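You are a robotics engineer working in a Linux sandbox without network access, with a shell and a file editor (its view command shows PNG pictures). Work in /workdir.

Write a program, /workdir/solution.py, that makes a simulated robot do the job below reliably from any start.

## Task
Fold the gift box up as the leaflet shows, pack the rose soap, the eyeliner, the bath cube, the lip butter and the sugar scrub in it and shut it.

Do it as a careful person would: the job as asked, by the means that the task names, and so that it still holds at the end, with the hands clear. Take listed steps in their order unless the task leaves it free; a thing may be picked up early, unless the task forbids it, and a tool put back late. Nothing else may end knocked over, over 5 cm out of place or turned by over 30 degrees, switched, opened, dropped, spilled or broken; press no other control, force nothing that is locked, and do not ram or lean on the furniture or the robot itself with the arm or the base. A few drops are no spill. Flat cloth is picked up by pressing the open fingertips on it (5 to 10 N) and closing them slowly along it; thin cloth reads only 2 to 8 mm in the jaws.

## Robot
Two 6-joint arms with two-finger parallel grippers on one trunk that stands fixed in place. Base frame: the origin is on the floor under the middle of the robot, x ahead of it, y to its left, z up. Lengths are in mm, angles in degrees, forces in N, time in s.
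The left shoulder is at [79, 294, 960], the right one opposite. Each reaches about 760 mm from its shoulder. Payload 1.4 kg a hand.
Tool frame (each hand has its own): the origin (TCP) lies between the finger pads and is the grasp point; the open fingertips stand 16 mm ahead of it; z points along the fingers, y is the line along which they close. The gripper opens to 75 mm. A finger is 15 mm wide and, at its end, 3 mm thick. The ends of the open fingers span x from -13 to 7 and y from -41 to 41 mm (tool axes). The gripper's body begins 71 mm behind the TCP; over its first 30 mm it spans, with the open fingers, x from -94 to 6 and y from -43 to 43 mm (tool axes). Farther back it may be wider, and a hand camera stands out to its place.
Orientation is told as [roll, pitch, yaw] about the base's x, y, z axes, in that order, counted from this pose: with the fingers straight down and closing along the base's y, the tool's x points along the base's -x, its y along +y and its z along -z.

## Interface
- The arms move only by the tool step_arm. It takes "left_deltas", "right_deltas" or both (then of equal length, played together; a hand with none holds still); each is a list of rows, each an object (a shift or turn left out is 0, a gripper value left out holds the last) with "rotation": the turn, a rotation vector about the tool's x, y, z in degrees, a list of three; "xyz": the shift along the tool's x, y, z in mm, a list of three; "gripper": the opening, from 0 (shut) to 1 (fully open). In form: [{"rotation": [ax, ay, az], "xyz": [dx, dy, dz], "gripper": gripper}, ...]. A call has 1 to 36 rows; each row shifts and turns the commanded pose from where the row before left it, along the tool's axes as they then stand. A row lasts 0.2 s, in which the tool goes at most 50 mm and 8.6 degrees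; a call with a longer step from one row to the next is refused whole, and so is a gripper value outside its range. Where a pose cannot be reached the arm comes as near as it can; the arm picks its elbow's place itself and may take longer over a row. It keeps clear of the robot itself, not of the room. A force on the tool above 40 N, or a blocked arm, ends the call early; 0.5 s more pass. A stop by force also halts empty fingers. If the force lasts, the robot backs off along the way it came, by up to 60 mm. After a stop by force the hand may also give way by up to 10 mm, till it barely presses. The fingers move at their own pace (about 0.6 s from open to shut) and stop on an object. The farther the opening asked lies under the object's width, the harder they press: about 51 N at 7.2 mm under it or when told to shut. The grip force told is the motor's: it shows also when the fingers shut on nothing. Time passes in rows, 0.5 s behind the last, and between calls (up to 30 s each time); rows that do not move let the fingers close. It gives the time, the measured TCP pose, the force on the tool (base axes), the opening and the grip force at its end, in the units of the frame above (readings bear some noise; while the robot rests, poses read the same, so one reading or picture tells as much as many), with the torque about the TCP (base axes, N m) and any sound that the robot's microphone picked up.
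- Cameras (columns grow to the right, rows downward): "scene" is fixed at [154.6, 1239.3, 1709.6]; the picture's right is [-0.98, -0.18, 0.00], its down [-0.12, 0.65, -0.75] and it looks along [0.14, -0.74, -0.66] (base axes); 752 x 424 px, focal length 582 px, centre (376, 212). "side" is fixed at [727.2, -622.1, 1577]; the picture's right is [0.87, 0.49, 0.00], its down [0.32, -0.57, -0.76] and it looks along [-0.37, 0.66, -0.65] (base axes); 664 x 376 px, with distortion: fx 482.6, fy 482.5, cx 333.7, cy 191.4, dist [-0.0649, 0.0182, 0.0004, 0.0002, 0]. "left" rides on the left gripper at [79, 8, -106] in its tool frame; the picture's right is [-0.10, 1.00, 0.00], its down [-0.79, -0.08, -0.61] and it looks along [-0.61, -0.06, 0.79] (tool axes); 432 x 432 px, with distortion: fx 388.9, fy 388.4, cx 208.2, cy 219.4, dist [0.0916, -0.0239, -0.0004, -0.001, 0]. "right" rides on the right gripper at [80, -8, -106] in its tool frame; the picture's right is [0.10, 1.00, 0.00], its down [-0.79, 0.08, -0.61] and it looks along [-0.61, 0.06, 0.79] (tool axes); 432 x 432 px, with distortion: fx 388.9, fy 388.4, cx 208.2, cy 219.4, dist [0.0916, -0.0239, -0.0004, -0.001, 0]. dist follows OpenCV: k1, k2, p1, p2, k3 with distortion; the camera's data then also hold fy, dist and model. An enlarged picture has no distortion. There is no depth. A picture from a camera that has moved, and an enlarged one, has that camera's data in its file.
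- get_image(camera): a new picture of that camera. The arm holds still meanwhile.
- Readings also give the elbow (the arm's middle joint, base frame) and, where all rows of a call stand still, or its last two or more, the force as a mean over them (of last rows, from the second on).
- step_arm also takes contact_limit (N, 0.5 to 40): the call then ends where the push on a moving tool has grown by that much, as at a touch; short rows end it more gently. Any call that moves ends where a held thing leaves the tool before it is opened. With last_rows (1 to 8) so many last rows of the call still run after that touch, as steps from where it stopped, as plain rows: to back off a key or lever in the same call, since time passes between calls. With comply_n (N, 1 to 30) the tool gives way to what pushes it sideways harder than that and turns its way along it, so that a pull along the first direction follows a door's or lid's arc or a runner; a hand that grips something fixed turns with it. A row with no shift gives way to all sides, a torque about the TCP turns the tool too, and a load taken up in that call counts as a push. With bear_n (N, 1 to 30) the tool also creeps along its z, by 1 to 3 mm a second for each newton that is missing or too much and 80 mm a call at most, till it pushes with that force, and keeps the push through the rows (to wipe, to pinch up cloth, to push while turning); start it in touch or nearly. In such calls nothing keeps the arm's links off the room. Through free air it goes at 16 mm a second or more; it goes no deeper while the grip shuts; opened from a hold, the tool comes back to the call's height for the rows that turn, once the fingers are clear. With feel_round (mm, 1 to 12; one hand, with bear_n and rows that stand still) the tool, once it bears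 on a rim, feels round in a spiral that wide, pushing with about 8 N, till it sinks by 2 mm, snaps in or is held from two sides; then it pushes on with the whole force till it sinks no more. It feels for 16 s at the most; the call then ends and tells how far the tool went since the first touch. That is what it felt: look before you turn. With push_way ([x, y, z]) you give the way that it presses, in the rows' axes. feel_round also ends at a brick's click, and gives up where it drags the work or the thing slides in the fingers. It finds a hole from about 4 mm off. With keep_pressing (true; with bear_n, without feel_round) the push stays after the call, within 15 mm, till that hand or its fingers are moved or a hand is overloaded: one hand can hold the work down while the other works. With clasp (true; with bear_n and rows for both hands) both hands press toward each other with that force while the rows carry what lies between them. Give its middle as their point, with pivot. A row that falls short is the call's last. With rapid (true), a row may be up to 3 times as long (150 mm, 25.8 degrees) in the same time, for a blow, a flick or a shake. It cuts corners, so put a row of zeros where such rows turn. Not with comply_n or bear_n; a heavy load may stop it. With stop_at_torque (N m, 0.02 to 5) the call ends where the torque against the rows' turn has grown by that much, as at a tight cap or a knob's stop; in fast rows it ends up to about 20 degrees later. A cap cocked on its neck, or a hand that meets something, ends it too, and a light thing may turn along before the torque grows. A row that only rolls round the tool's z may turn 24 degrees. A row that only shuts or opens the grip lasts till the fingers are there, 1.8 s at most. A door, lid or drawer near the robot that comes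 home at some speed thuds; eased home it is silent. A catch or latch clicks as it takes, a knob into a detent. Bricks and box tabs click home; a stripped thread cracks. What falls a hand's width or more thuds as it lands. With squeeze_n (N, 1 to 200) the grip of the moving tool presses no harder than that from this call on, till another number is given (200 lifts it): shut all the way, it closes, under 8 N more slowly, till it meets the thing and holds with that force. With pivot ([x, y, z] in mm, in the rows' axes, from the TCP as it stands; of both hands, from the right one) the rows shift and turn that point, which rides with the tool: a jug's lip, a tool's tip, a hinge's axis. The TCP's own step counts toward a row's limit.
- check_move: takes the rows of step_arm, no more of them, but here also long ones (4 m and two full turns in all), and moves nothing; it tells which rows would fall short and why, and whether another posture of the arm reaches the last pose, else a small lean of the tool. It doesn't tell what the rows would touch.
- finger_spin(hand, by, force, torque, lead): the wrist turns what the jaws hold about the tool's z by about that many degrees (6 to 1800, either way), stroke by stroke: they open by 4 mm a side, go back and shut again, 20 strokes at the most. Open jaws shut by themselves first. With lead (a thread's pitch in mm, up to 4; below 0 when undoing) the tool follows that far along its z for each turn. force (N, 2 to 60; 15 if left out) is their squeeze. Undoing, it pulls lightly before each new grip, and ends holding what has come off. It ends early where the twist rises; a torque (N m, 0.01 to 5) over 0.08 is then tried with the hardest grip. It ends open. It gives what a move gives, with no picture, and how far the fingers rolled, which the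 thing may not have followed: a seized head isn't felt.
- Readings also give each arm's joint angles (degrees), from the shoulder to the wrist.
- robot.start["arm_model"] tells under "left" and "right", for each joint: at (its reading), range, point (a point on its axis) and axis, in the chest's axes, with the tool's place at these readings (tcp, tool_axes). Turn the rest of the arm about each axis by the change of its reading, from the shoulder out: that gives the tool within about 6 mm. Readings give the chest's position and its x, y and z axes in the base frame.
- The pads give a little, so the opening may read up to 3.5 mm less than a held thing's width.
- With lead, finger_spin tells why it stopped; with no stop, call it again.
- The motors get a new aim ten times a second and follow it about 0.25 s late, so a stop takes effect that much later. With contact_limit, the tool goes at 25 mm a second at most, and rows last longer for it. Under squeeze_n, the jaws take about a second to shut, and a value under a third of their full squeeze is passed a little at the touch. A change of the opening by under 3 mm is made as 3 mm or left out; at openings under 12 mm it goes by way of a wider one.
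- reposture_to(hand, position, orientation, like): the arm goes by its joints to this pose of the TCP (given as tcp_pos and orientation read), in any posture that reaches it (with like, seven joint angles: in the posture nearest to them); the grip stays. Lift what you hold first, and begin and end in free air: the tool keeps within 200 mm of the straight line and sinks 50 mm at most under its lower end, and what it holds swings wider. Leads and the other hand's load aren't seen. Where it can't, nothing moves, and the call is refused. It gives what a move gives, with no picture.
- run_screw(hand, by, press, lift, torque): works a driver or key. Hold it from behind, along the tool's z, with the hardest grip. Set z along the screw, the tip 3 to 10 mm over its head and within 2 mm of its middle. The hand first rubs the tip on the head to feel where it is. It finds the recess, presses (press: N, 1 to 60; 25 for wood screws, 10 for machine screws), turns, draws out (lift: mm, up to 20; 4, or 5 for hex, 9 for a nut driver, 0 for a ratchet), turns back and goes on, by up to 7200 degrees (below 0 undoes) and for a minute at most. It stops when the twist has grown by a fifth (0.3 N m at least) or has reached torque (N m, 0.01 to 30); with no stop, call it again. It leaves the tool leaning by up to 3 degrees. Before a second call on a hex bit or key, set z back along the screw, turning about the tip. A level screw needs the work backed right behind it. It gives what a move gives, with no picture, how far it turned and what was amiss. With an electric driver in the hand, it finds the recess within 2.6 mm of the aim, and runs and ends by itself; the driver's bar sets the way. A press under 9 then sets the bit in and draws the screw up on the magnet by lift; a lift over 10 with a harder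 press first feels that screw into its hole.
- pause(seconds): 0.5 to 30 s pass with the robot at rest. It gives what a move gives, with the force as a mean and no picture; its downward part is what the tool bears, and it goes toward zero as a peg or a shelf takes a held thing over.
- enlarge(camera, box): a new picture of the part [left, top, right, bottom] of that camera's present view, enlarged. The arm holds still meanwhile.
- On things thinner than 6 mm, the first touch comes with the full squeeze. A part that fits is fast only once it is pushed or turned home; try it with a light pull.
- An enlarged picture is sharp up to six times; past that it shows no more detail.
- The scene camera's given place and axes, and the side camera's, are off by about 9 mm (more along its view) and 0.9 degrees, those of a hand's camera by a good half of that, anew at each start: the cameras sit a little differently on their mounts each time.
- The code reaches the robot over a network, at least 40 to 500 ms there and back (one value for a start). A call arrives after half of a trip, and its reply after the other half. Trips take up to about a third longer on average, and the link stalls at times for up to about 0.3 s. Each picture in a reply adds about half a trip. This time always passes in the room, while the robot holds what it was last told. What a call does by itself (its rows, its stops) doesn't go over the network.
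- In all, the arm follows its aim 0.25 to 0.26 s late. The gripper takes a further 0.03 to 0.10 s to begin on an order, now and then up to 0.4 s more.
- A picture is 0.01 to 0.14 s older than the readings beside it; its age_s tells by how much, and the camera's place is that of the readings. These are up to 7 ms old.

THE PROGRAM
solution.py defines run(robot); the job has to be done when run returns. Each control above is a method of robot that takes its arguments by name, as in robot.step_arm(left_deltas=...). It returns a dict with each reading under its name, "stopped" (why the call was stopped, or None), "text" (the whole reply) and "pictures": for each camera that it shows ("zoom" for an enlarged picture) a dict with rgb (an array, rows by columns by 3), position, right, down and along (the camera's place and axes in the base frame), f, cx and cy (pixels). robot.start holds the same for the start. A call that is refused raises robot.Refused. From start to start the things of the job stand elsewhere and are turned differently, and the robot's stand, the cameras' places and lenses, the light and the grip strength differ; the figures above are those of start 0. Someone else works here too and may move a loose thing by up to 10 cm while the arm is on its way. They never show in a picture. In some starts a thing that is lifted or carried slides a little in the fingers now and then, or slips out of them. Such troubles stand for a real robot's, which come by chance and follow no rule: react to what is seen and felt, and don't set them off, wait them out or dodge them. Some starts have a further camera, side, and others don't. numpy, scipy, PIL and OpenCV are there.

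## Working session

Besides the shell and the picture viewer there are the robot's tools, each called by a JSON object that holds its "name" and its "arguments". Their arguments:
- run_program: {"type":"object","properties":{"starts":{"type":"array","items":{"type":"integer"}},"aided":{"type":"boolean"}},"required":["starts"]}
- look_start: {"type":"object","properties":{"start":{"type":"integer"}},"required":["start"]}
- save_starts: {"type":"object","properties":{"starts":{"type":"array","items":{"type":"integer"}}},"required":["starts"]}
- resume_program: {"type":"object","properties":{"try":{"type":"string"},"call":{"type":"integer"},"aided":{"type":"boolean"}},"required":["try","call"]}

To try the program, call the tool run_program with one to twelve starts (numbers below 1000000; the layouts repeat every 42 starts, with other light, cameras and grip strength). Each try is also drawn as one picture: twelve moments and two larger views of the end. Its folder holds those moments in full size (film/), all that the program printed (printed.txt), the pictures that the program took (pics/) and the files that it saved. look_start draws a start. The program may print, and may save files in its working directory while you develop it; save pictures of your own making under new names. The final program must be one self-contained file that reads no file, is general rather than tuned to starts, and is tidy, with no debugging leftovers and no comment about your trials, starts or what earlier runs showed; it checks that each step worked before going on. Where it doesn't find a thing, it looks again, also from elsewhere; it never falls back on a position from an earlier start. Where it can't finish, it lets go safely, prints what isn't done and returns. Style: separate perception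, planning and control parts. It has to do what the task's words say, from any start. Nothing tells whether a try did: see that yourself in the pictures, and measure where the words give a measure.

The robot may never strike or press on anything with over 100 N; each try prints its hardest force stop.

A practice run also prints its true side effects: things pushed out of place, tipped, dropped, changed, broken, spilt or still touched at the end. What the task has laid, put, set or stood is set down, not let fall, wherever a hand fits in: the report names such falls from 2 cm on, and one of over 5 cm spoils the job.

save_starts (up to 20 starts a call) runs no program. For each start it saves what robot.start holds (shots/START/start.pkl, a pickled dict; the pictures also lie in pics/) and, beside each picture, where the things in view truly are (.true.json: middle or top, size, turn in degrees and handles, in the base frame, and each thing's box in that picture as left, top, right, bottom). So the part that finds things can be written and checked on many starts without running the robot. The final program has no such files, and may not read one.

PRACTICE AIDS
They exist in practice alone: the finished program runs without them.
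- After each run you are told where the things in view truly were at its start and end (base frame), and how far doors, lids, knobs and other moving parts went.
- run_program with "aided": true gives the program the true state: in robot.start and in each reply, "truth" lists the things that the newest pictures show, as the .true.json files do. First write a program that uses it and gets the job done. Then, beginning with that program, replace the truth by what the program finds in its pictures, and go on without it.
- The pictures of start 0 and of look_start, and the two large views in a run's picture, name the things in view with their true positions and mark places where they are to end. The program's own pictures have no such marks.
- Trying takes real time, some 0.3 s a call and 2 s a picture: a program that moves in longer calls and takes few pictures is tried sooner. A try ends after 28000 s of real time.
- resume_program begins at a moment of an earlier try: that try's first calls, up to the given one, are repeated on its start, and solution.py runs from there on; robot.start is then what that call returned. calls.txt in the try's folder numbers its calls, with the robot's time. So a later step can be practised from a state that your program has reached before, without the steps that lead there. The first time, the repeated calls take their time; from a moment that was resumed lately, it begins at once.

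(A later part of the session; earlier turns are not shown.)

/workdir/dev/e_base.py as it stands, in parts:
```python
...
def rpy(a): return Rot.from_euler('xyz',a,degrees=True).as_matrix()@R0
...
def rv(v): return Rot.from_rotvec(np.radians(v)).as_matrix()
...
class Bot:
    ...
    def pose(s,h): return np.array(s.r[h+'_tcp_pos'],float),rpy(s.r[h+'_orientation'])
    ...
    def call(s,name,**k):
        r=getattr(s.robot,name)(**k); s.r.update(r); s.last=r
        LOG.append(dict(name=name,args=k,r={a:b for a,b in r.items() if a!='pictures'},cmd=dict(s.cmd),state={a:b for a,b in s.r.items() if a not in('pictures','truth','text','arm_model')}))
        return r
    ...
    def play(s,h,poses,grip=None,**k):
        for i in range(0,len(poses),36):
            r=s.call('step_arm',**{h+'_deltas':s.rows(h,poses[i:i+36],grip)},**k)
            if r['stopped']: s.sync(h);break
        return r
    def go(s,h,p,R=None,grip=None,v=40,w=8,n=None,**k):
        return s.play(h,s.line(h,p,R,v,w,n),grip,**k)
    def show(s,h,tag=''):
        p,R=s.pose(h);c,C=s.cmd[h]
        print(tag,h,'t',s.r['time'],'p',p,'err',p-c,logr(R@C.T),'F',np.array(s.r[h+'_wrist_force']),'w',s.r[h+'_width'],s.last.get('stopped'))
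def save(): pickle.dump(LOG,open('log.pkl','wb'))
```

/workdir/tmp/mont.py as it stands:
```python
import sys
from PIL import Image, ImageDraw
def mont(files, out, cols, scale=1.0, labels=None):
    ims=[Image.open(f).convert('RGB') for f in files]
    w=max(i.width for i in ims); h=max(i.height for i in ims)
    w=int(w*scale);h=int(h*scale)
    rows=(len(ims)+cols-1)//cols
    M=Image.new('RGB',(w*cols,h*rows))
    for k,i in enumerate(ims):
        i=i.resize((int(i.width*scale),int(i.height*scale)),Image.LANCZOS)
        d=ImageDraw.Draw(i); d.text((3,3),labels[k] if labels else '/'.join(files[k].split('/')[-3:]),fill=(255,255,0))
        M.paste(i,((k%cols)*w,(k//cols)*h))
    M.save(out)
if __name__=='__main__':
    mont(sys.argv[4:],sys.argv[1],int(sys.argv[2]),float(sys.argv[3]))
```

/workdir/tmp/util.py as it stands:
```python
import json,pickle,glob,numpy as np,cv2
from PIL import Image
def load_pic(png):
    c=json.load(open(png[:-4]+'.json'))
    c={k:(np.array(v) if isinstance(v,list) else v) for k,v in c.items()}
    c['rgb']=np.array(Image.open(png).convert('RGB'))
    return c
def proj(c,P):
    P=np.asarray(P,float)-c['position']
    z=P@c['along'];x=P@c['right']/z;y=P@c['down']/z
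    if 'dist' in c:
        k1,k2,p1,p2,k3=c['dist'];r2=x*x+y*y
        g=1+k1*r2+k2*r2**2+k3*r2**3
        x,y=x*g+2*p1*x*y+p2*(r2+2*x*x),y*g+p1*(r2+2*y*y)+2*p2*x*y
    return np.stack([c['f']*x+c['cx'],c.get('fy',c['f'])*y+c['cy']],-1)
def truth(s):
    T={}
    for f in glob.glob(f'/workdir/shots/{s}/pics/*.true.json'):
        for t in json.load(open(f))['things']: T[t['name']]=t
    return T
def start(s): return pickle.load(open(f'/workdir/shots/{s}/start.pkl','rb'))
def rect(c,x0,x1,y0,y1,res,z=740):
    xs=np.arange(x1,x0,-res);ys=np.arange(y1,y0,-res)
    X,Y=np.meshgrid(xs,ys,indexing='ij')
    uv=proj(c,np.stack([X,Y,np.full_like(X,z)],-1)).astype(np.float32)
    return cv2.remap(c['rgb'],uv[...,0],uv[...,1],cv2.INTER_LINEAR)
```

View /workdir/tmp/m.png

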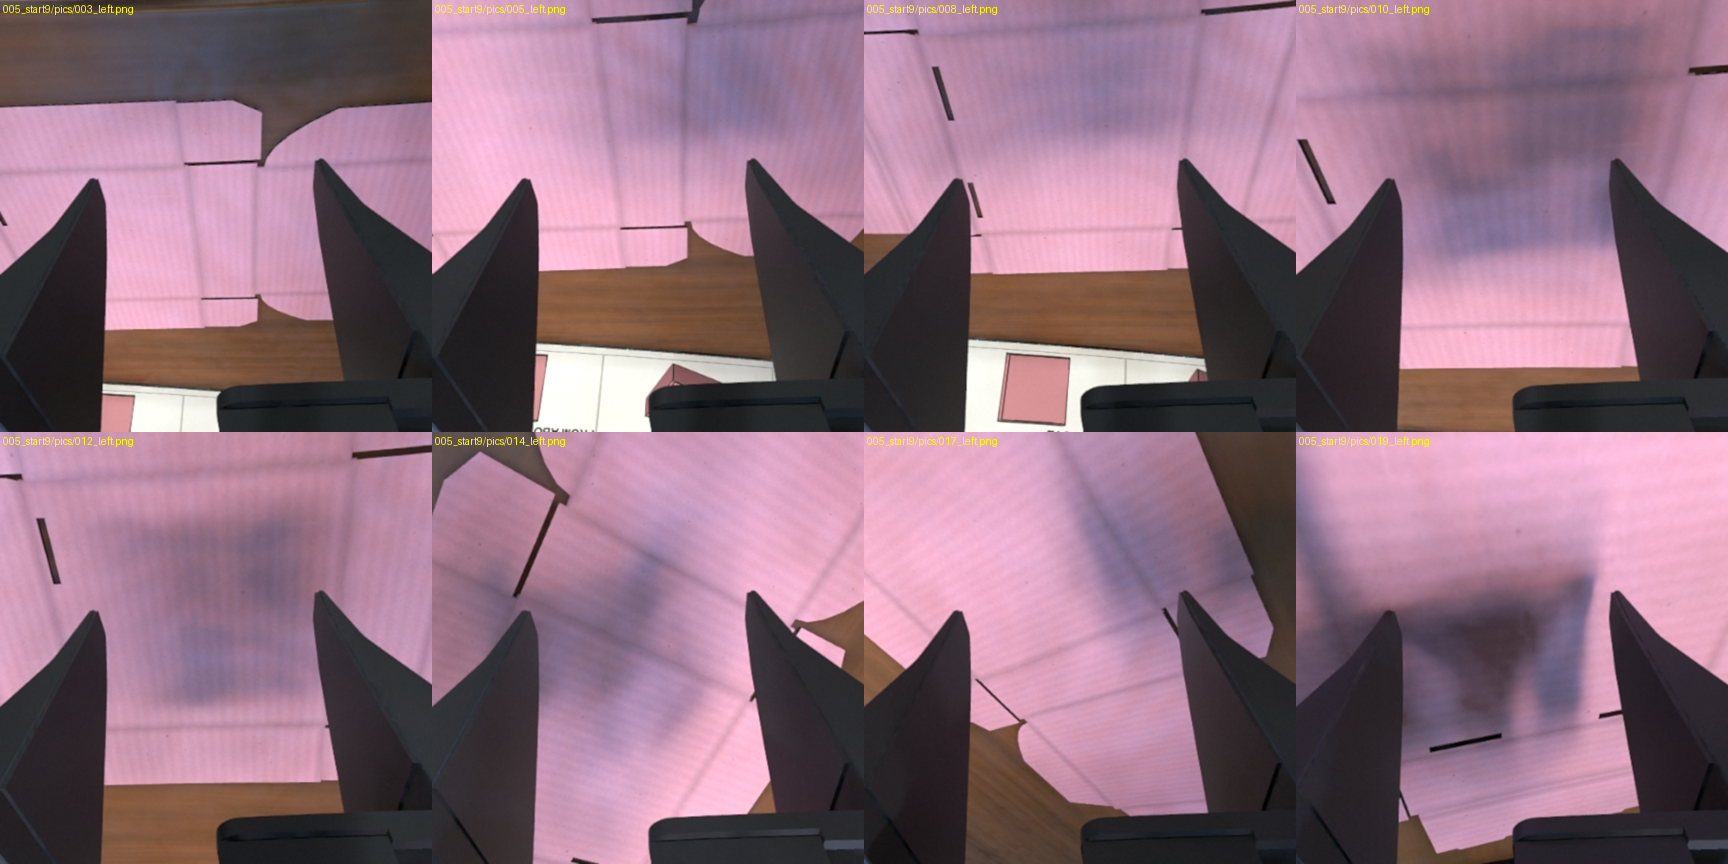

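View /workdir/runs/005_start9/film.png

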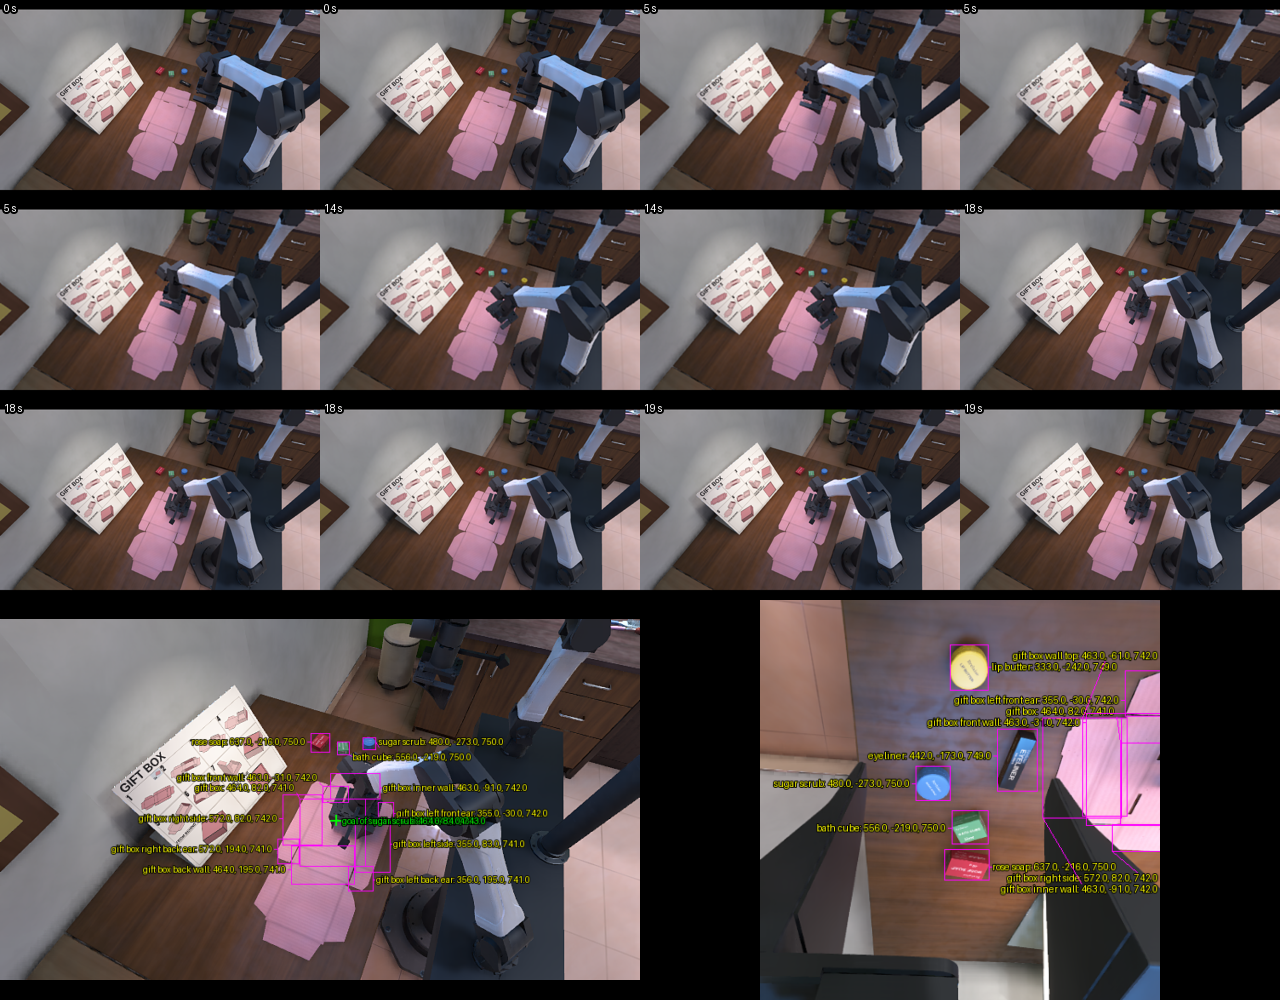

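```bash
cd /workdir
cat >> dev/e_base.py <<'E'
def Rx(a): return rv([a,0,0])
def Ry(a): return rv([0,a,0])
def Rz(a): return rv([0,0,a])
RZ=np.array([[0,0,1.],[0,1,0],[-1,0,0]])
LO=np.array([-148,-88,2,-88,2,-118.]);HI=np.array([173,118,175,88,178,118.])
L1=264.;L2=np.hypot(245,60);A2=np.degrees(np.arctan2(60,245))
def ik(h,p,R):
    sg=1 if h=='left' else -1
    W=np.asarray(p,float)-166.3*R[:,2]-44*R[:,0]-[60,300*sg,960]
    yaw=np.degrees(np.arctan2(W[1],W[0]))
    M=Rz(-yaw)@R@RZ.T
    b=np.degrees(np.arcsin(np.clip(M[1,0],-1,1)));a=np.degrees(np.arctan2(-M[2,0],M[0,0]))
    c=np.degrees(np.arctan2(-M[1,2],M[1,1]))
    x=np.hypot(W[0],W[1])-20-74*np.cos(np.radians(a));z=W[2]+74*np.sin(np.radians(a))
    d=np.hypot(x,z)
    if d>L1+L2-0.01 or d<20: return None
    q2=np.degrees(np.arctan2(x,z)-np.arccos((L1**2+d*d-L2**2)/(2*L1*d)))
    el=np.degrees(np.arccos((L1**2+L2**2-d*d)/(2*L1*L2)))
    q3=180-el+A2
    q4=a-q2-(q3-90)
    return np.array([-sg*yaw,q2,q3,q4,90+sg*b,-sg*c])
def margin(h,p,R):
    q=ik(h,p,R)
    return -99 if q is None else min((q-LO).min(),(HI-q).min(),q[2]-A2-8)
def frame(z,y=None,x=None):
    z=np.array(z,float);z/=np.linalg.norm(z)
    if y is not None:
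        x=np.cross(y,z)
    else: x=np.array(x,float)-z*(z@np.array(x,float))
    x/=np.linalg.norm(x)
    return np.stack([x,np.cross(z,x),z],1)
def proj(c,P):
    P=np.asarray(P,float)-c['position']
    z=P@c['along'];x=P@c['right']/z;y=P@c['down']/z
    if 'dist' in c:
        k1,k2,p1,p2,k3=c['dist'];r2=x*x+y*y
        g=1+k1*r2+k2*r2**2+k3*r2**3
        x,y=x*g+2*p1*x*y+p2*(r2+2*x*x),y*g+p1*(r2+2*y*y)+2*p2*x*y
    return np.stack([c['f']*x+c['cx'],c.get('fy',c['f'])*y+c['cy']],-1)
def zoom(b,cam,P,size):
    c=b.robot.start['pictures'].get(cam) or CAMS[cam];u,v=proj(c,P);d=(np.array(P)-c['position'])@c['along']
    hh=size*c['f']/d/2;H,W=c['rgb'].shape[:2]
    return b.call('enlarge',camera=cam,box=[int(max(0,u-hh)),int(max(0,v-hh)),int(min(W,u+hh)),int(min(H,v+hh))])
E
sed -i "s/if r\['stopped'\]: s.sync(h);break/if r['stopped'] or 'out of reach' in r['text']: print('STOP',r['stopped'],[x for x in r['text'].split('\\\\n') if 'reach' in x]);s.sync(h);break/" dev/e_base.py
python3 - <<'E'
import sys;sys.path.insert(0,'dev');sys.path.insert(0,'tmp')
from e_base import *
from util import start
L=pickle.load(open('runs/005_start9/log.pkl','rb'))
for l in L[:16:3]:
    s=l['state']
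    for h in('left','right'): print(ik(h,s[h+'_tcp_pos'],rpy(s[h+'_orientation'])),s[h+'_joint angles'])
c=start(9)['pictures']['scene']
for p in ([520,150,900],[560,100,880],[560,200,880],[600,150,900]):
  p=np.array(p,float);v=p-c['position'];v/=np.linalg.norm(v)
  z=np.array([1,-0.6,-0.3]);z-=v*(v@z)
  print(p,z/np.linalg.norm(z))
  for k,R in dict(y=frame(z,y=-v),y2=frame(z,y=v),x=frame(z,x=v),x2=frame(z,x=-v)).items(): print(k,ik('left',p,R),margin('left',p,R))
E
```

```text
[19.5  6.5 93.1 80.3 90.  19.6] [19.6, 6.5, 0.0, 93.0, 80.3, 90.1, 19.7]
[ 7.2  1.8 95.2 83.  89.8  7.1] [7.2, 1.8, 0.0, 95.3, 83.0, 89.8, 7.0]
[14.6 29.  86.2 64.6 90.1 14.6] [14.6, 29.0, 0.0, 86.2, 64.7, 90.1, 14.6]
[ 7.2  1.8 95.2 83.  89.8  7.1] [7.2, 1.8, 0.0, 95.3, 83.0, 89.8, 7.0]
[27.5 37.6 72.7 69.5 90.  27.3] [27.5, 37.6, 0.0, 72.6, 69.5, 90.0, 27.3]
[ 7.2  1.8 95.2 83.  89.8  7.1] [7.1, 1.8, 0.0, 95.3, 83.0, 89.8, 7.0]
[24.1 62.7 41.3 88.1 84.9 23.5] [24.1, 62.7, 0.0, 41.4, 88.0, 84.9, 23.5]
[ 7.2  1.8 95.2 83.  89.8  7.1] [7.1, 1.8, 0.0, 95.3, 83.0, 89.8, 7.0]
[ 26.3  47.2  73.3  70.9 108.5 -29.6] [26.3, 47.2, 0.0, 73.3, 71.0, 108.5, -29.6]
[ 7.2  1.8 95.2 83.  89.8  7.1] [7.2, 1.8, 0.0, 95.3, 83.0, 89.8, 7.0]
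[ 35.   45.6  92.4  32.5  94.5 -53.5] [35.0, 45.6, 0.0, 92.4, 32.4, 94.5, -53.6]
[ 7.2  1.8 95.2 83.  89.8  7.1] [7.2, 1.8, 0.0, 95.3, 83.0, 89.8, 7.0]
[520. 150. 900.] [ 0.9 -0.3  0.4]
y [  26.2   63.9  129.1 -125.9   99.5  -70.8] -37.85857025642012
y2 [  12.1   71.4  122.7 -126.6   86.5  114.6] -38.59089210524532
x [  16.1   58.6  135.  -126.1   90.2   23.1] -38.063941217924324
x2 [  21.8   76.2  117.  -125.8   95.5 -159.1] -41.05858292553151
[560. 100. 880.] [ 0.9 -0.2  0.4]
y [  30.9   71.7  109.7 -116.8  105.7  -72. ] -28.820910830122386
y2 [  19.    78.7  104.8 -118.    95.   113.1] -30.03132773730603
x [  22.6   66.5  118.1 -119.2   98.2   21.6] -31.22629117273533
x2 [  27.1   83.8   96.3 -115.1  102.3 -160.3] -42.29292855988811
[560. 200. 880.] [ 0.9 -0.3  0.4]
y [  14.5   71.6  119.5 -125.8   85.5  -70.7] -37.81156182538001
y2 [   1.8   77.6  108.8 -122.1   74.   114.8] -34.1128414396609
x [   5.2   65.7  123.7 -124.7   77.1   23.3] -36.71854759784998
x2 [  10.4   83.   104.7 -122.6   81.7 -159. ] -40.960368220101714
[600. 150. 900.] [ 0.9 -0.2  0.5]
y [  21.1   71.4  105.8 -115.    94.6  -71.5] -26.996114302596553
y2 [   9.8   78.2   97.3 -113.3   84.5  113.8] -25.31459309527493
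x [  13.1   65.9  112.2 -115.8   87.4   22.3] -27.81685795173513
x2 [  17.5   83.5   90.6 -111.9   91.3 -159.8] -41.76635406037062
```

```bash
cd /workdir; cat > dev/e2.py <<'E'
def run(robot):
    b=Bot(robot)
    c=robot.start['pictures']['scene']
    b.go('right',[250,-520,1000],rpy([0,0,0]))
    b.go('left',[150,560,1020],rpy([0,0,50]))
    C=np.array([458,144,742.]);R=Rz(-8)
    for u,v,s in ((0,70,420),(-80,-130,150),(80,-130,150),(80,110,150),(-80,110,150),(80,280,170),(-80,280,170)):
        zoom(b,'scene',C+R@[u,v,0],s)
    p=np.array([470,100,880.]);v=p-c['position'];v/=np.linalg.norm(v)
    e1=np.cross(v,[0,0,1]);e1/=np.linalg.norm(e1);e2=np.cross(v,e1)
    b.go('left',[400,200,950],rpy([0,0,0]))
    for k in ('y','x'):
        best=max(((margin('left',p,R),i,R) for i,R in enumerate(frame(np.cos(a)*e1+np.sin(a)*e2,**{k:s*v}) for a in np.radians(np.arange(0,360,10)) for s in (1,-1)) if R[2,2]<-0.3),key=lambda t:t[0])
        print(best)
        R=best[2]
        b.go('left',p,R,grip=1);b.show('left')
        zoom(b,'scene',p-110*R[:,2],330)
        zoom(b,'scene',p-25*R[:,2],130)
        if k=='x':
            b.go('left',p,R,grip=0,n=5)
            zoom(b,'scene',p-25*R[:,2],130)
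            b.call('get_image',camera='left')
    save()
E
cat dev/e_base.py dev/e2.py > solution.py
```

```text
(no output)
```

{"name": "run_program", "arguments": {"starts": [2]}}

```text
start 2: the program ran to its end; ended at 17 s after 19 calls; force stops 0; side effects: none; picture: runs/006_start2/film.png
truly, at the start (base frame, mm): gift box middle [458.0, 144.0, 741.0], turned -8.0 degrees; rose soap middle [572.0, -213.0, 750.0], turned -23.0 degrees; gift box inside top [458.0, 146.0, 743.0], turned -8.0 degrees; eyeliner middle [699.0, -93.0, 749.0], turned 166.0 degrees; bath cube middle [420.0, -161.0, 750.0], turned 0.0 degrees; lip butter middle [419.0, -230.0, 749.0], turned 19.0 degrees; sugar scrub middle [600.0, -114.0, 750.0], turned -34.0 degrees; gift box left front ear middle [334.0, 48.0, 741.0], turned to -0.0 degrees (shut 90.0, open 0.0); gift box left side middle [351.0, 160.0, 741.0], turned to -0.0 degrees (shut 90.0, open 0.0); gift box front wall middle [441.0, 32.0, 741.0], turned to -0.0 degrees (shut 90.0, open 0.0); gift box wall top middle [437.0, 2.0, 741.0], turned to -0.0 degrees (shut 90.0, open 0.0); gift box inner wall middle [432.0, -27.0, 741.0], turned to -0.0 degrees (shut 90.0, open 0.0); gift box left back ear middle [367.0, 271.0, 741.0], turned to 0.0 degrees (shut 90.0, open 0.0); gift box back wall middle [474.0, 256.0, 741.0], turned to -0.0 degrees (shut 90.0, open 0.0); gift box right front ear middle [548.0, 17.0, 741.0], turned to -0.0 degrees (shut 90.0, open 0.0); gift box right side middle [565.0, 128.0, 741.0], turned to -0.0 degrees (shut 90.0, open 0.0)
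truly, at the end (base frame, mm): gift box middle [458.0, 144.0, 741.0], turned -8.0 degrees; rose soap middle [572.0, -213.0, 750.0], turned -23.0 degrees; gift box inside top [458.0, 146.0, 743.0], turned -8.0 degrees; eyeliner middle [699.0, -93.0, 749.0], turned 166.0 degrees; bath cube middle [420.0, -161.0, 750.0], turned 0.0 degrees; lip butter middle [419.0, -230.0, 749.0], turned 19.0 degrees; sugar scrub middle [600.0, -114.0, 750.0], turned -34.0 degrees; gift box front wall middle [441.0, 32.0, 741.0], turned to -0.0 degrees (shut 90.0, open 0.0); gift box right side middle [565.0, 128.0, 741.0], turned to -0.0 degrees (shut 90.0, open 0.0); gift box wall top middle [437.0, 2.0, 741.0], turned to -0.0 degrees (shut 90.0, open 0.0); gift box right front ear middle [548.0, 17.0, 741.0], turned to -0.0 degrees (shut 90.0, open 0.0); gift box left side middle [351.0, 160.0, 741.0], turned to -0.0 degrees (shut 90.0, open 0.0); gift box inner wall middle [432.0, -27.0, 741.0], turned to -0.0 degrees (shut 90.0, open 0.0); gift box left front ear middle [334.0, 48.0, 741.0], turned to -0.0 degrees (shut 90.0, open 0.0); gift box back wall middle [474.0, 256.0, 741.0], turned to -0.0 degrees (shut 90.0, open 0.0); gift box right back ear middle [581.0, 239.0, 741.0], turned to 0.0 degrees (shut 90.0, open 0.0)
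truly, parts that move: gift box left front ear turns from 90 (shut) to 0 (open) degrees: -0 at the start, -0 to -0 on the way, -0 at the end; gift box left side turns from 90 (shut) to 0 (open) degrees: -0 at the start, -0 to -0 on the way, -0 at the end; gift box front wall turns from 90 (shut) to 0 (open) degrees: -0 at the start, -0 to -0 on the way, -0 at the end; gift box wall top turns from 90 (shut) to 0 (open) degrees: -0 at the start, -0 to -0 on the way, -0 at the end; gift box inner wall turns from 90 (shut) to 0 (open) degrees: -0 at the start, -0 to -0 on the way, -0 at the end; gift box left back ear turns from 90 (shut) to 0 (open) degrees: 0 at the start, 0 to 0 on the way, 0 at the end; gift box back wall turns from 90 (shut) to 0 (open) degrees: -0 at the start, -0 to -0 on the way, -0 at the end; gift box right front ear turns from 90 (shut) to 0 (open) degrees: -0 at the start, -0 to -0 on the way, -0 at the end
(np.float64(61.531130702696245), 14, array([[-0.9,  0. ,  0.3],
       [-0.2,  0.8, -0.5],
       [-0.3, -0.6, -0.8]]))
 left t 11.2 p [469.7 101.3 881.8] err [-0.3  1.3  1.8] [ 0.1 -0.3 -0. ] F [-1.5  0.   1.4] w 75.0 None
(np.float64(62.531211841054144), 14, array([[ 0. ,  0.9,  0.3],
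       [ 0.8,  0.2, -0.5],
       [-0.6,  0.3, -0.8]]))
 left t 14.7 p [468.5  99.  880.7] err [-1.5 -1.   0.7] [ 0.   0.2 -0. ] F [ 2.5 -1.  -0.1] w 75.0 None
```

```bash
cd /workdir; d=$(ls -d runs/* | tail -1); ls $d/pics | grep png; python3 tmp/mont.py tmp/m.png 2 1.25 $(ls $d/pics/*zoom.png | tail -5) $(ls $d/pics/*left.png | tail -1)
```

```text
000_left.png
000_right.png
000_scene.png
000_side.png
004_zoom.png
005_zoom.png
006_zoom.png
007_zoom.png
008_zoom.png
009_zoom.png
010_zoom.png
014_zoom.png
015_zoom.png
017_zoom.png
018_zoom.png
021_zoom.png
022_left.png
```

View /workdir/tmp/m.png

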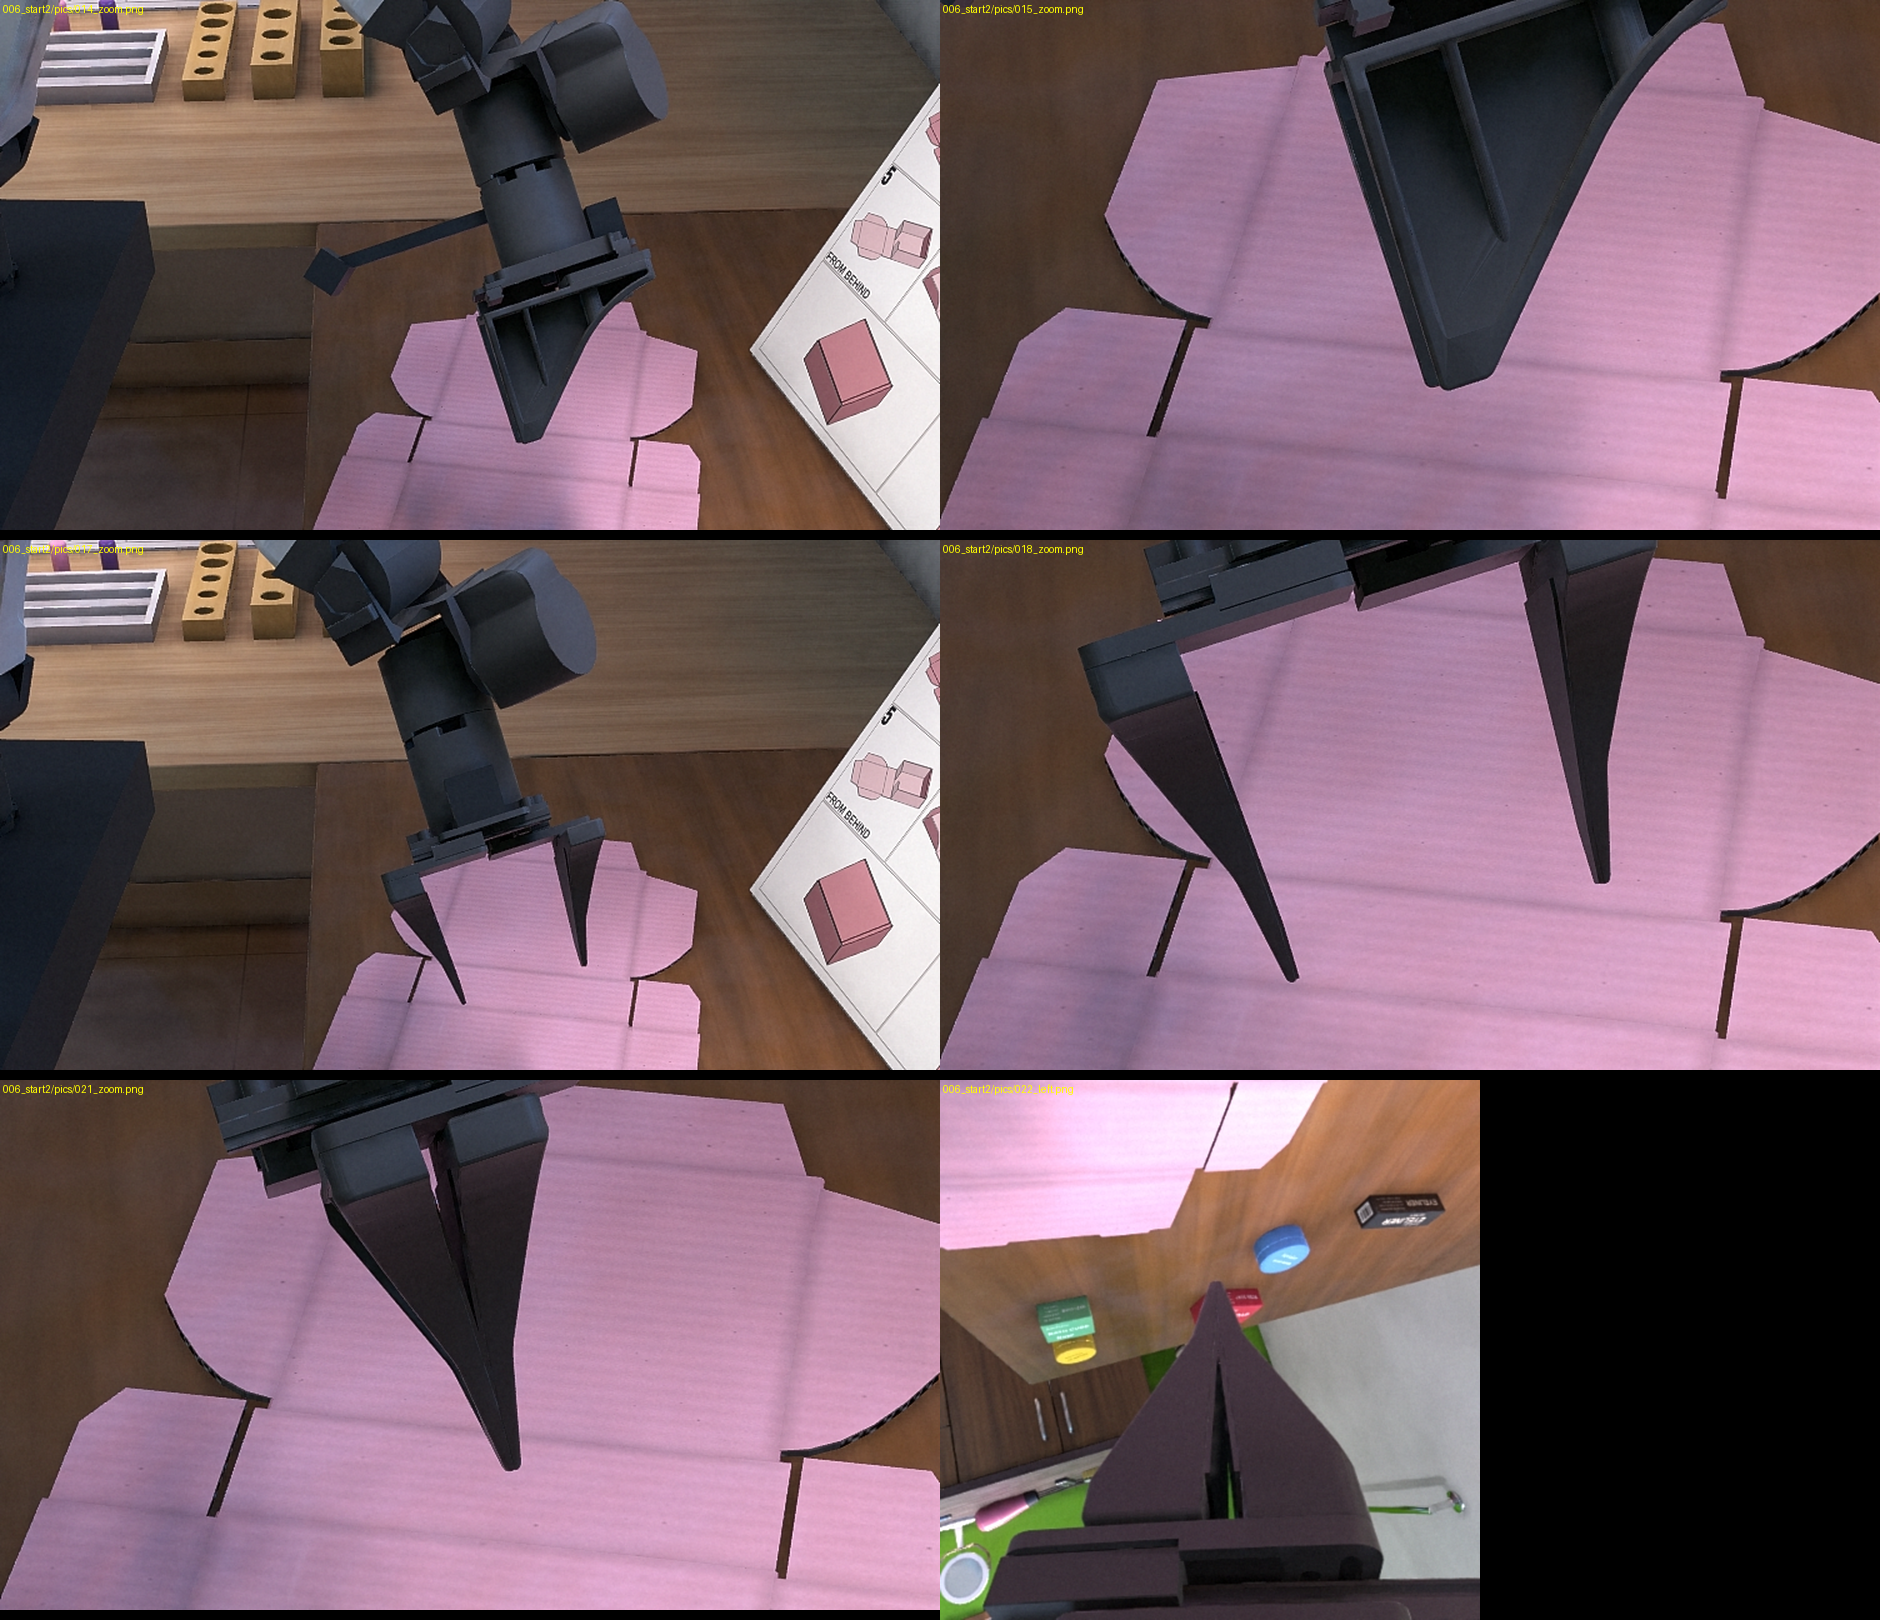

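```bash
cd /workdir
python3 - <<'E'
import sys;sys.path.insert(0,'tmp');sys.path.insert(0,'dev')
from util import *
from e_base import Rz
d='runs/006_start2/pics/'
C=np.array([458,144,743.]);R=Rz(-8)
res=0.4
us=np.arange(-170,170,res);vs=np.arange(-230,380,res)
U,V=np.meshgrid(us,vs,indexing='ij')
P=C+np.stack([U,V,0*U],-1)@R.T
out=np.zeros(U.shape+(3,),np.uint8)
for n in ('004','005','006','007','008','009','010'):
    c=load_pic(d+n+'_zoom.png');uv=proj(c,P).astype(np.float32)
    im=cv2.remap(c['rgb'],uv[...,0],uv[...,1],cv2.INTER_LINEAR)
    m=(uv[...,0]>2)&(uv[...,0]<749)&(uv[...,1]>2)&(uv[...,1]<421)
    out[m]=im[m]
Image.fromarray(out).save('tmp/m.png');print(out.shape)
E
```

```text
(850, 1525, 3)
```

View /workdir/tmp/m.png

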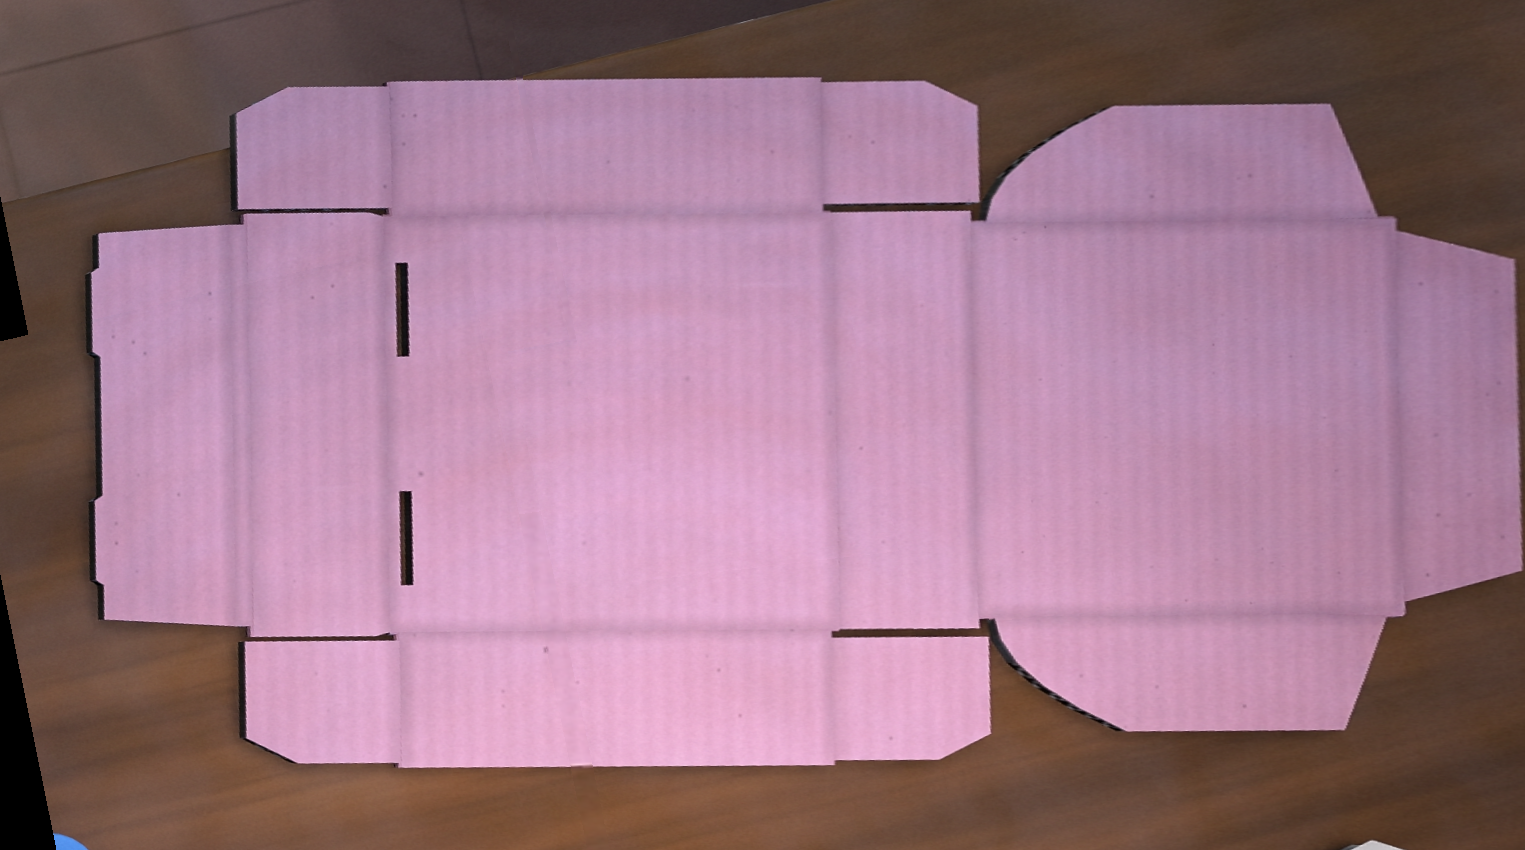

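```bash
cd /workdir; python3 - <<'E'
import sys;sys.path.insert(0,'tmp');sys.path.insert(0,'dev')
from util import *
from e_base import Rz,rv
from scipy.optimize import least_squares
from scipy.ndimage import gaussian_filter1d
d='runs/006_start2/pics/'
cs=[load_pic(d+n+'_zoom.png') for n in ('004','005','006','007','008','009','010')]
C=np.array([458,144,743.]);R=Rz(-8)
def world(x,U,V): return C+x[:3]+np.stack([U,V,0*U],-1)@(rv(x[3:])@R).T
def samp(x,U,V):
    P=world(x,U,V);out=np.zeros(U.shape+(3,),np.float32)
    for c in cs:
        uv=proj(c,P).astype(np.float32)
        im=cv2.remap(c['rgb'].astype(np.float32),uv[...,0],uv[...,1],cv2.INTER_LINEAR)
        m=(uv[...,0]>2)&(uv[...,0]<749)&(uv[...,1]>2)&(uv[...,1]<421)
        out[m]=im[m]
    return out
x=np.array([0,14.,0,0,0,0]);x[:2]=(R@[0,14,0])[:2]
lines=[('v',v,u) for v in (-86.5,86.5,139.5) for u in (-55,-10,10,55)if not(v==-86.5 and abs(u)>20)]+[('u',s*81.5,v) for s in(1,-1) for v in(-55,0,55)]+[('u',s*76.8,v) for s in(1,-1) for v in(180,220,260)]+[('v',s*83.2,u) for s in(1,-1) for u in(-109,109)]
for it in range(3):
    obs=[]
    for k,a,b in lines:
        t=np.arange(-7,7,.1) if it==0 else np.arange(-3,3,.1)
        T,S=np.meshgrid(t,np.arange(-12,12,.3))
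        U,V=(a+T,b+S) if k=='u' else (b+S,a+T)
        pr=gaussian_filter1d(samp(x,U,V).sum(2).mean(0),8);o=t[pr.argmin()]
        uv=(a+o,b) if k=='u' else (b,a+o)
        obs.append(world(x,np.array(uv[0]),np.array(uv[1])))
    def res(x):
        Q=rv(x[3:])@R;o=cs[0]['position'];r=[]
        for (k,a,b),P in zip(lines,obs):
            dd=P-o;s=(C+x[:3]-o)@Q[:,2]/(dd@Q[:,2]);q=Q.T@(o+s*dd-C-x[:3]);r.append(q[0 if k=='u' else 1]-a)
        return np.array(r)
    f=least_squares(res,x,loss='soft_l1',f_scale=.3);x=f.x;print(x.round(2),f.fun.round(1))
res=.2
us=np.arange(-140,140,res);vs=np.arange(-210,360,res)
U,V=np.meshgrid(us,vs,indexing='ij')
im=samp(x,U,V)
m=((im[...,0]+im[...,2])>240).astype(np.uint8)
m=cv2.medianBlur(m,5)
cn,hi=cv2.findContours(m,cv2.RETR_CCOMP,cv2.CHAIN_APPROX_NONE)
for c in cn:
    if cv2.contourArea(c)>1500:
        a=cv2.approxPolyDP(c,2.5,True)[:,0]
        print([(round(float(us[j]),1),round(float(vs[i]),1)) for i,j in a])
for rng in ((-155,-132),(290,315)):
    sel=(vs>rng[0])&(vs<rng[1]);pr=gaussian_filter1d(im[(abs(us)<60)][:,sel].sum(2).mean(0),3)
    print([round(vs[sel][i],1) for i in range(1,len(pr)-1) if pr[i]<pr[i-1] and pr[i]<pr[i+1]],[int(pr[i]) for i in range(1,len(pr)-1) if pr[i]<pr[i-1] and pr[i]<pr[i+1]])
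E
```

```text
[ 0.8 -5.3 16.4  0.4 -0.6  0.3] [-0.2 -0.4 -0.3  0.  -0.1  0.4  0.   0.3  0.7 -0.2  0.3 -0.5  0.  -0.2 -0.4  0.7  0.2  0.1 -0.5  0.5  0.1 -0.4 -0.1 -0.7  0.4  0.9]
[ 0.8 -4.7 15.8  0.4 -0.6  0.4] [-0.3 -0.6 -0.2  0.1  0.1  0.5  0.1  0.1 -0.2 -0.   0.4 -0.5  0.  -0.1 -0.5  0.6  0.2  0.  -0.6  0.5  0.  -0.1 -0.1 -0.6  0.2  0.9]
[ 0.8 -4.6 15.8  0.5 -0.6  0.4] [-0.3 -0.5 -0.2  0.1  0.1  0.5  0.1  0.2 -0.1 -0.1  0.4 -0.5  0.  -0.2 -0.5  0.6  0.2  0.  -0.6  0.5  0.  -0.1 -0.1 -0.5  0.2  1. ]
[(-75.2, -197.6), (-62.6, -197.6), (-60.2, -200.6), (-29.6, -200.6), (-27.0, -197.6), (26.6, -197.4), (29.4, -200.6), (60.0, -200.4), (62.2, -197.6), (75.4, -197.4), (78.6, -141.6), (82.8, -140.8), (82.8, -92.2), (81.6, -88.6), (82.8, -84.8), (84.0, -84.6), (84.8, -85.8), (85.0, -143.2), (122.0, -143.2), (132.2, -123.6), (132.4, -85.0), (134.2, -84.2), (134.4, 79.2), (134.2, 83.2), (133.0, 83.6), (132.2, 85.0), (132.4, 123.6), (122.2, 143.8), (85.0, 143.6), (84.6, 83.8), (82.6, 83.2), (81.2, 87.0), (81.4, 139.8), (78.0, 140.2), (77.4, 142.2), (78.2, 146.2), (85.6, 148.2), (94.2, 153.8), (104.2, 164.6), (112.8, 178.0), (121.8, 196.0), (121.8, 279.0), (113.2, 283.0), (78.0, 296.4), (77.4, 302.6), (71.8, 303.8), (60.2, 348.2), (-60.4, 347.8), (-71.8, 303.6), (-72.6, 302.8), (-77.0, 302.4), (-77.4, 296.4), (-121.8, 278.4), (-122.0, 196.0), (-113.2, 178.0), (-104.2, 164.0), (-94.6, 153.6), (-85.8, 148.0), (-78.0, 146.0), (-77.4, 145.4), (-77.4, 140.4), (-78.2, 139.6), (-81.0, 139.8), (-81.6, 137.6), (-81.2, 86.2), (-82.4, 82.8), (-84.8, 83.4), (-84.8, 142.6), (-85.4, 143.2), (-122.2, 143.2), (-132.6, 122.6), (-132.2, 83.6), (-134.2, 82.6), (-134.4, 76.0), (-134.2, -31.4), (-134.8, -33.0), (-134.2, -39.6), (-134.0, -84.4), (-132.2, -85.2), (-132.4, -123.6), (-122.0, -143.4), (-85.0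, -143.2), (-84.8, -85.4), (-84.0, -84.6), (-81.8, -85.2), (-81.4, -87.8), (-83.0, -93.8), (-83.0, -138.6), (-82.2, -141.2), (-80.0, -141.0), (-78.6, -141.8), (-75.8, -197.0)]
[(26.2, -82.0), (26.2, -78.4), (28.2, -77.6), (61.6, -77.6), (63.2, -78.4), (63.2, -82.0), (62.6, -82.6), (26.8, -82.6)]
[(-63.4, -78.6), (-62.6, -77.8), (-28.4, -77.6), (-26.4, -78.4), (-26.2, -82.0), (-28.2, -82.8), (-62.6, -82.8)]
[np.float64(-146.6), np.float64(-140.0)] [490, 492]
[np.float64(293.4), np.float64(302.4)] [455, 413]
```

```bash
cd /workdir
cat >> dev/e_base.py <<'E'
def tr(b,tag=''):
    T={t['name']:t for t in b.last.get('truth') or []}
    s=' '.join('%s=%.0f'%(''.join(w[0] for w in n.split()[2:]),t['now']) for n,t in sorted(T.items()) if 'now' in t)
    g=T.get('gift box')
    print('   ',tag,'T',(g['centre'],g['yaw'],g['tilt']) if g else None,s)
    return T
E
cat > dev/e3.py <<'E'
def run(robot):
    b=Bot(robot)
    print(str(robot.start['truth'])[:300])
    RH=Rx(25)@rpy([0,0,30])
    tip=lambda p,R:np.array(p,float)-16*R[:,2]
    b.go('left',[260,250,950],rpy([0,0,-90]),grip=0)
    print(margin('right',tip([470,20,743],RH),RH))
    b.go('right',tip([470,20,850],RH),RH,grip=0)
    b.go('right',tip([470,20,765],RH));b.show('right')
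    b.go('right',tip([470,20,730],RH),v=4,contact_limit=5);b.show('right');print(b.last['text'][-400:])
    b.call('step_arm',right_deltas=[{}]*8,bear_n=12,keep_pressing=True);b.show('right');tr(b);print(b.last['text'][-400:])
    R=Ry(-25)@rpy([0,0,-90])
    print(margin('left',tip([315,100,743],R),R))
    b.go('left',tip([312,120,850],R),R)
    b.go('left',tip([312,120,760],R));b.show('left')
    b.go('left',tip([312,120,725],R),v=4,contact_limit=4);b.show('left');tr(b)
    z=b.pose('left')[0][2]+16*R[2,2];print('table z',z)
    zoom(b,'side',[380,100,760],260)
    b.call('get_image',camera='left');tr(b)
    b.go('left',tip([312,120,z-1],R))
    for x in (322,330,334,338):
        b.go('left',tip([x,120,z-1],R),v=3);b.show('left',x);tr(b)
    b.call('get_image',camera='left')
    for a in (5,10,20,40,60,80,90):
        r=45
        b.go('left',tip([382.5-r*np.cos(np.radians(a)),120,z+r*np.sin(np.radians(a))],R),v=5);b.show('left',a);tr(b)
        if a in(20,90): zoom(b,'side',[380,100,760],260)
    b.go('left',tip([310,120,z+50],R));tr(b,'released')
    for i in range(3):
        b.call('pause',seconds=2);tr(b)
    save()
E
cat dev/e_base.py dev/e3.py > solution.py
```

```text
(no output)
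```

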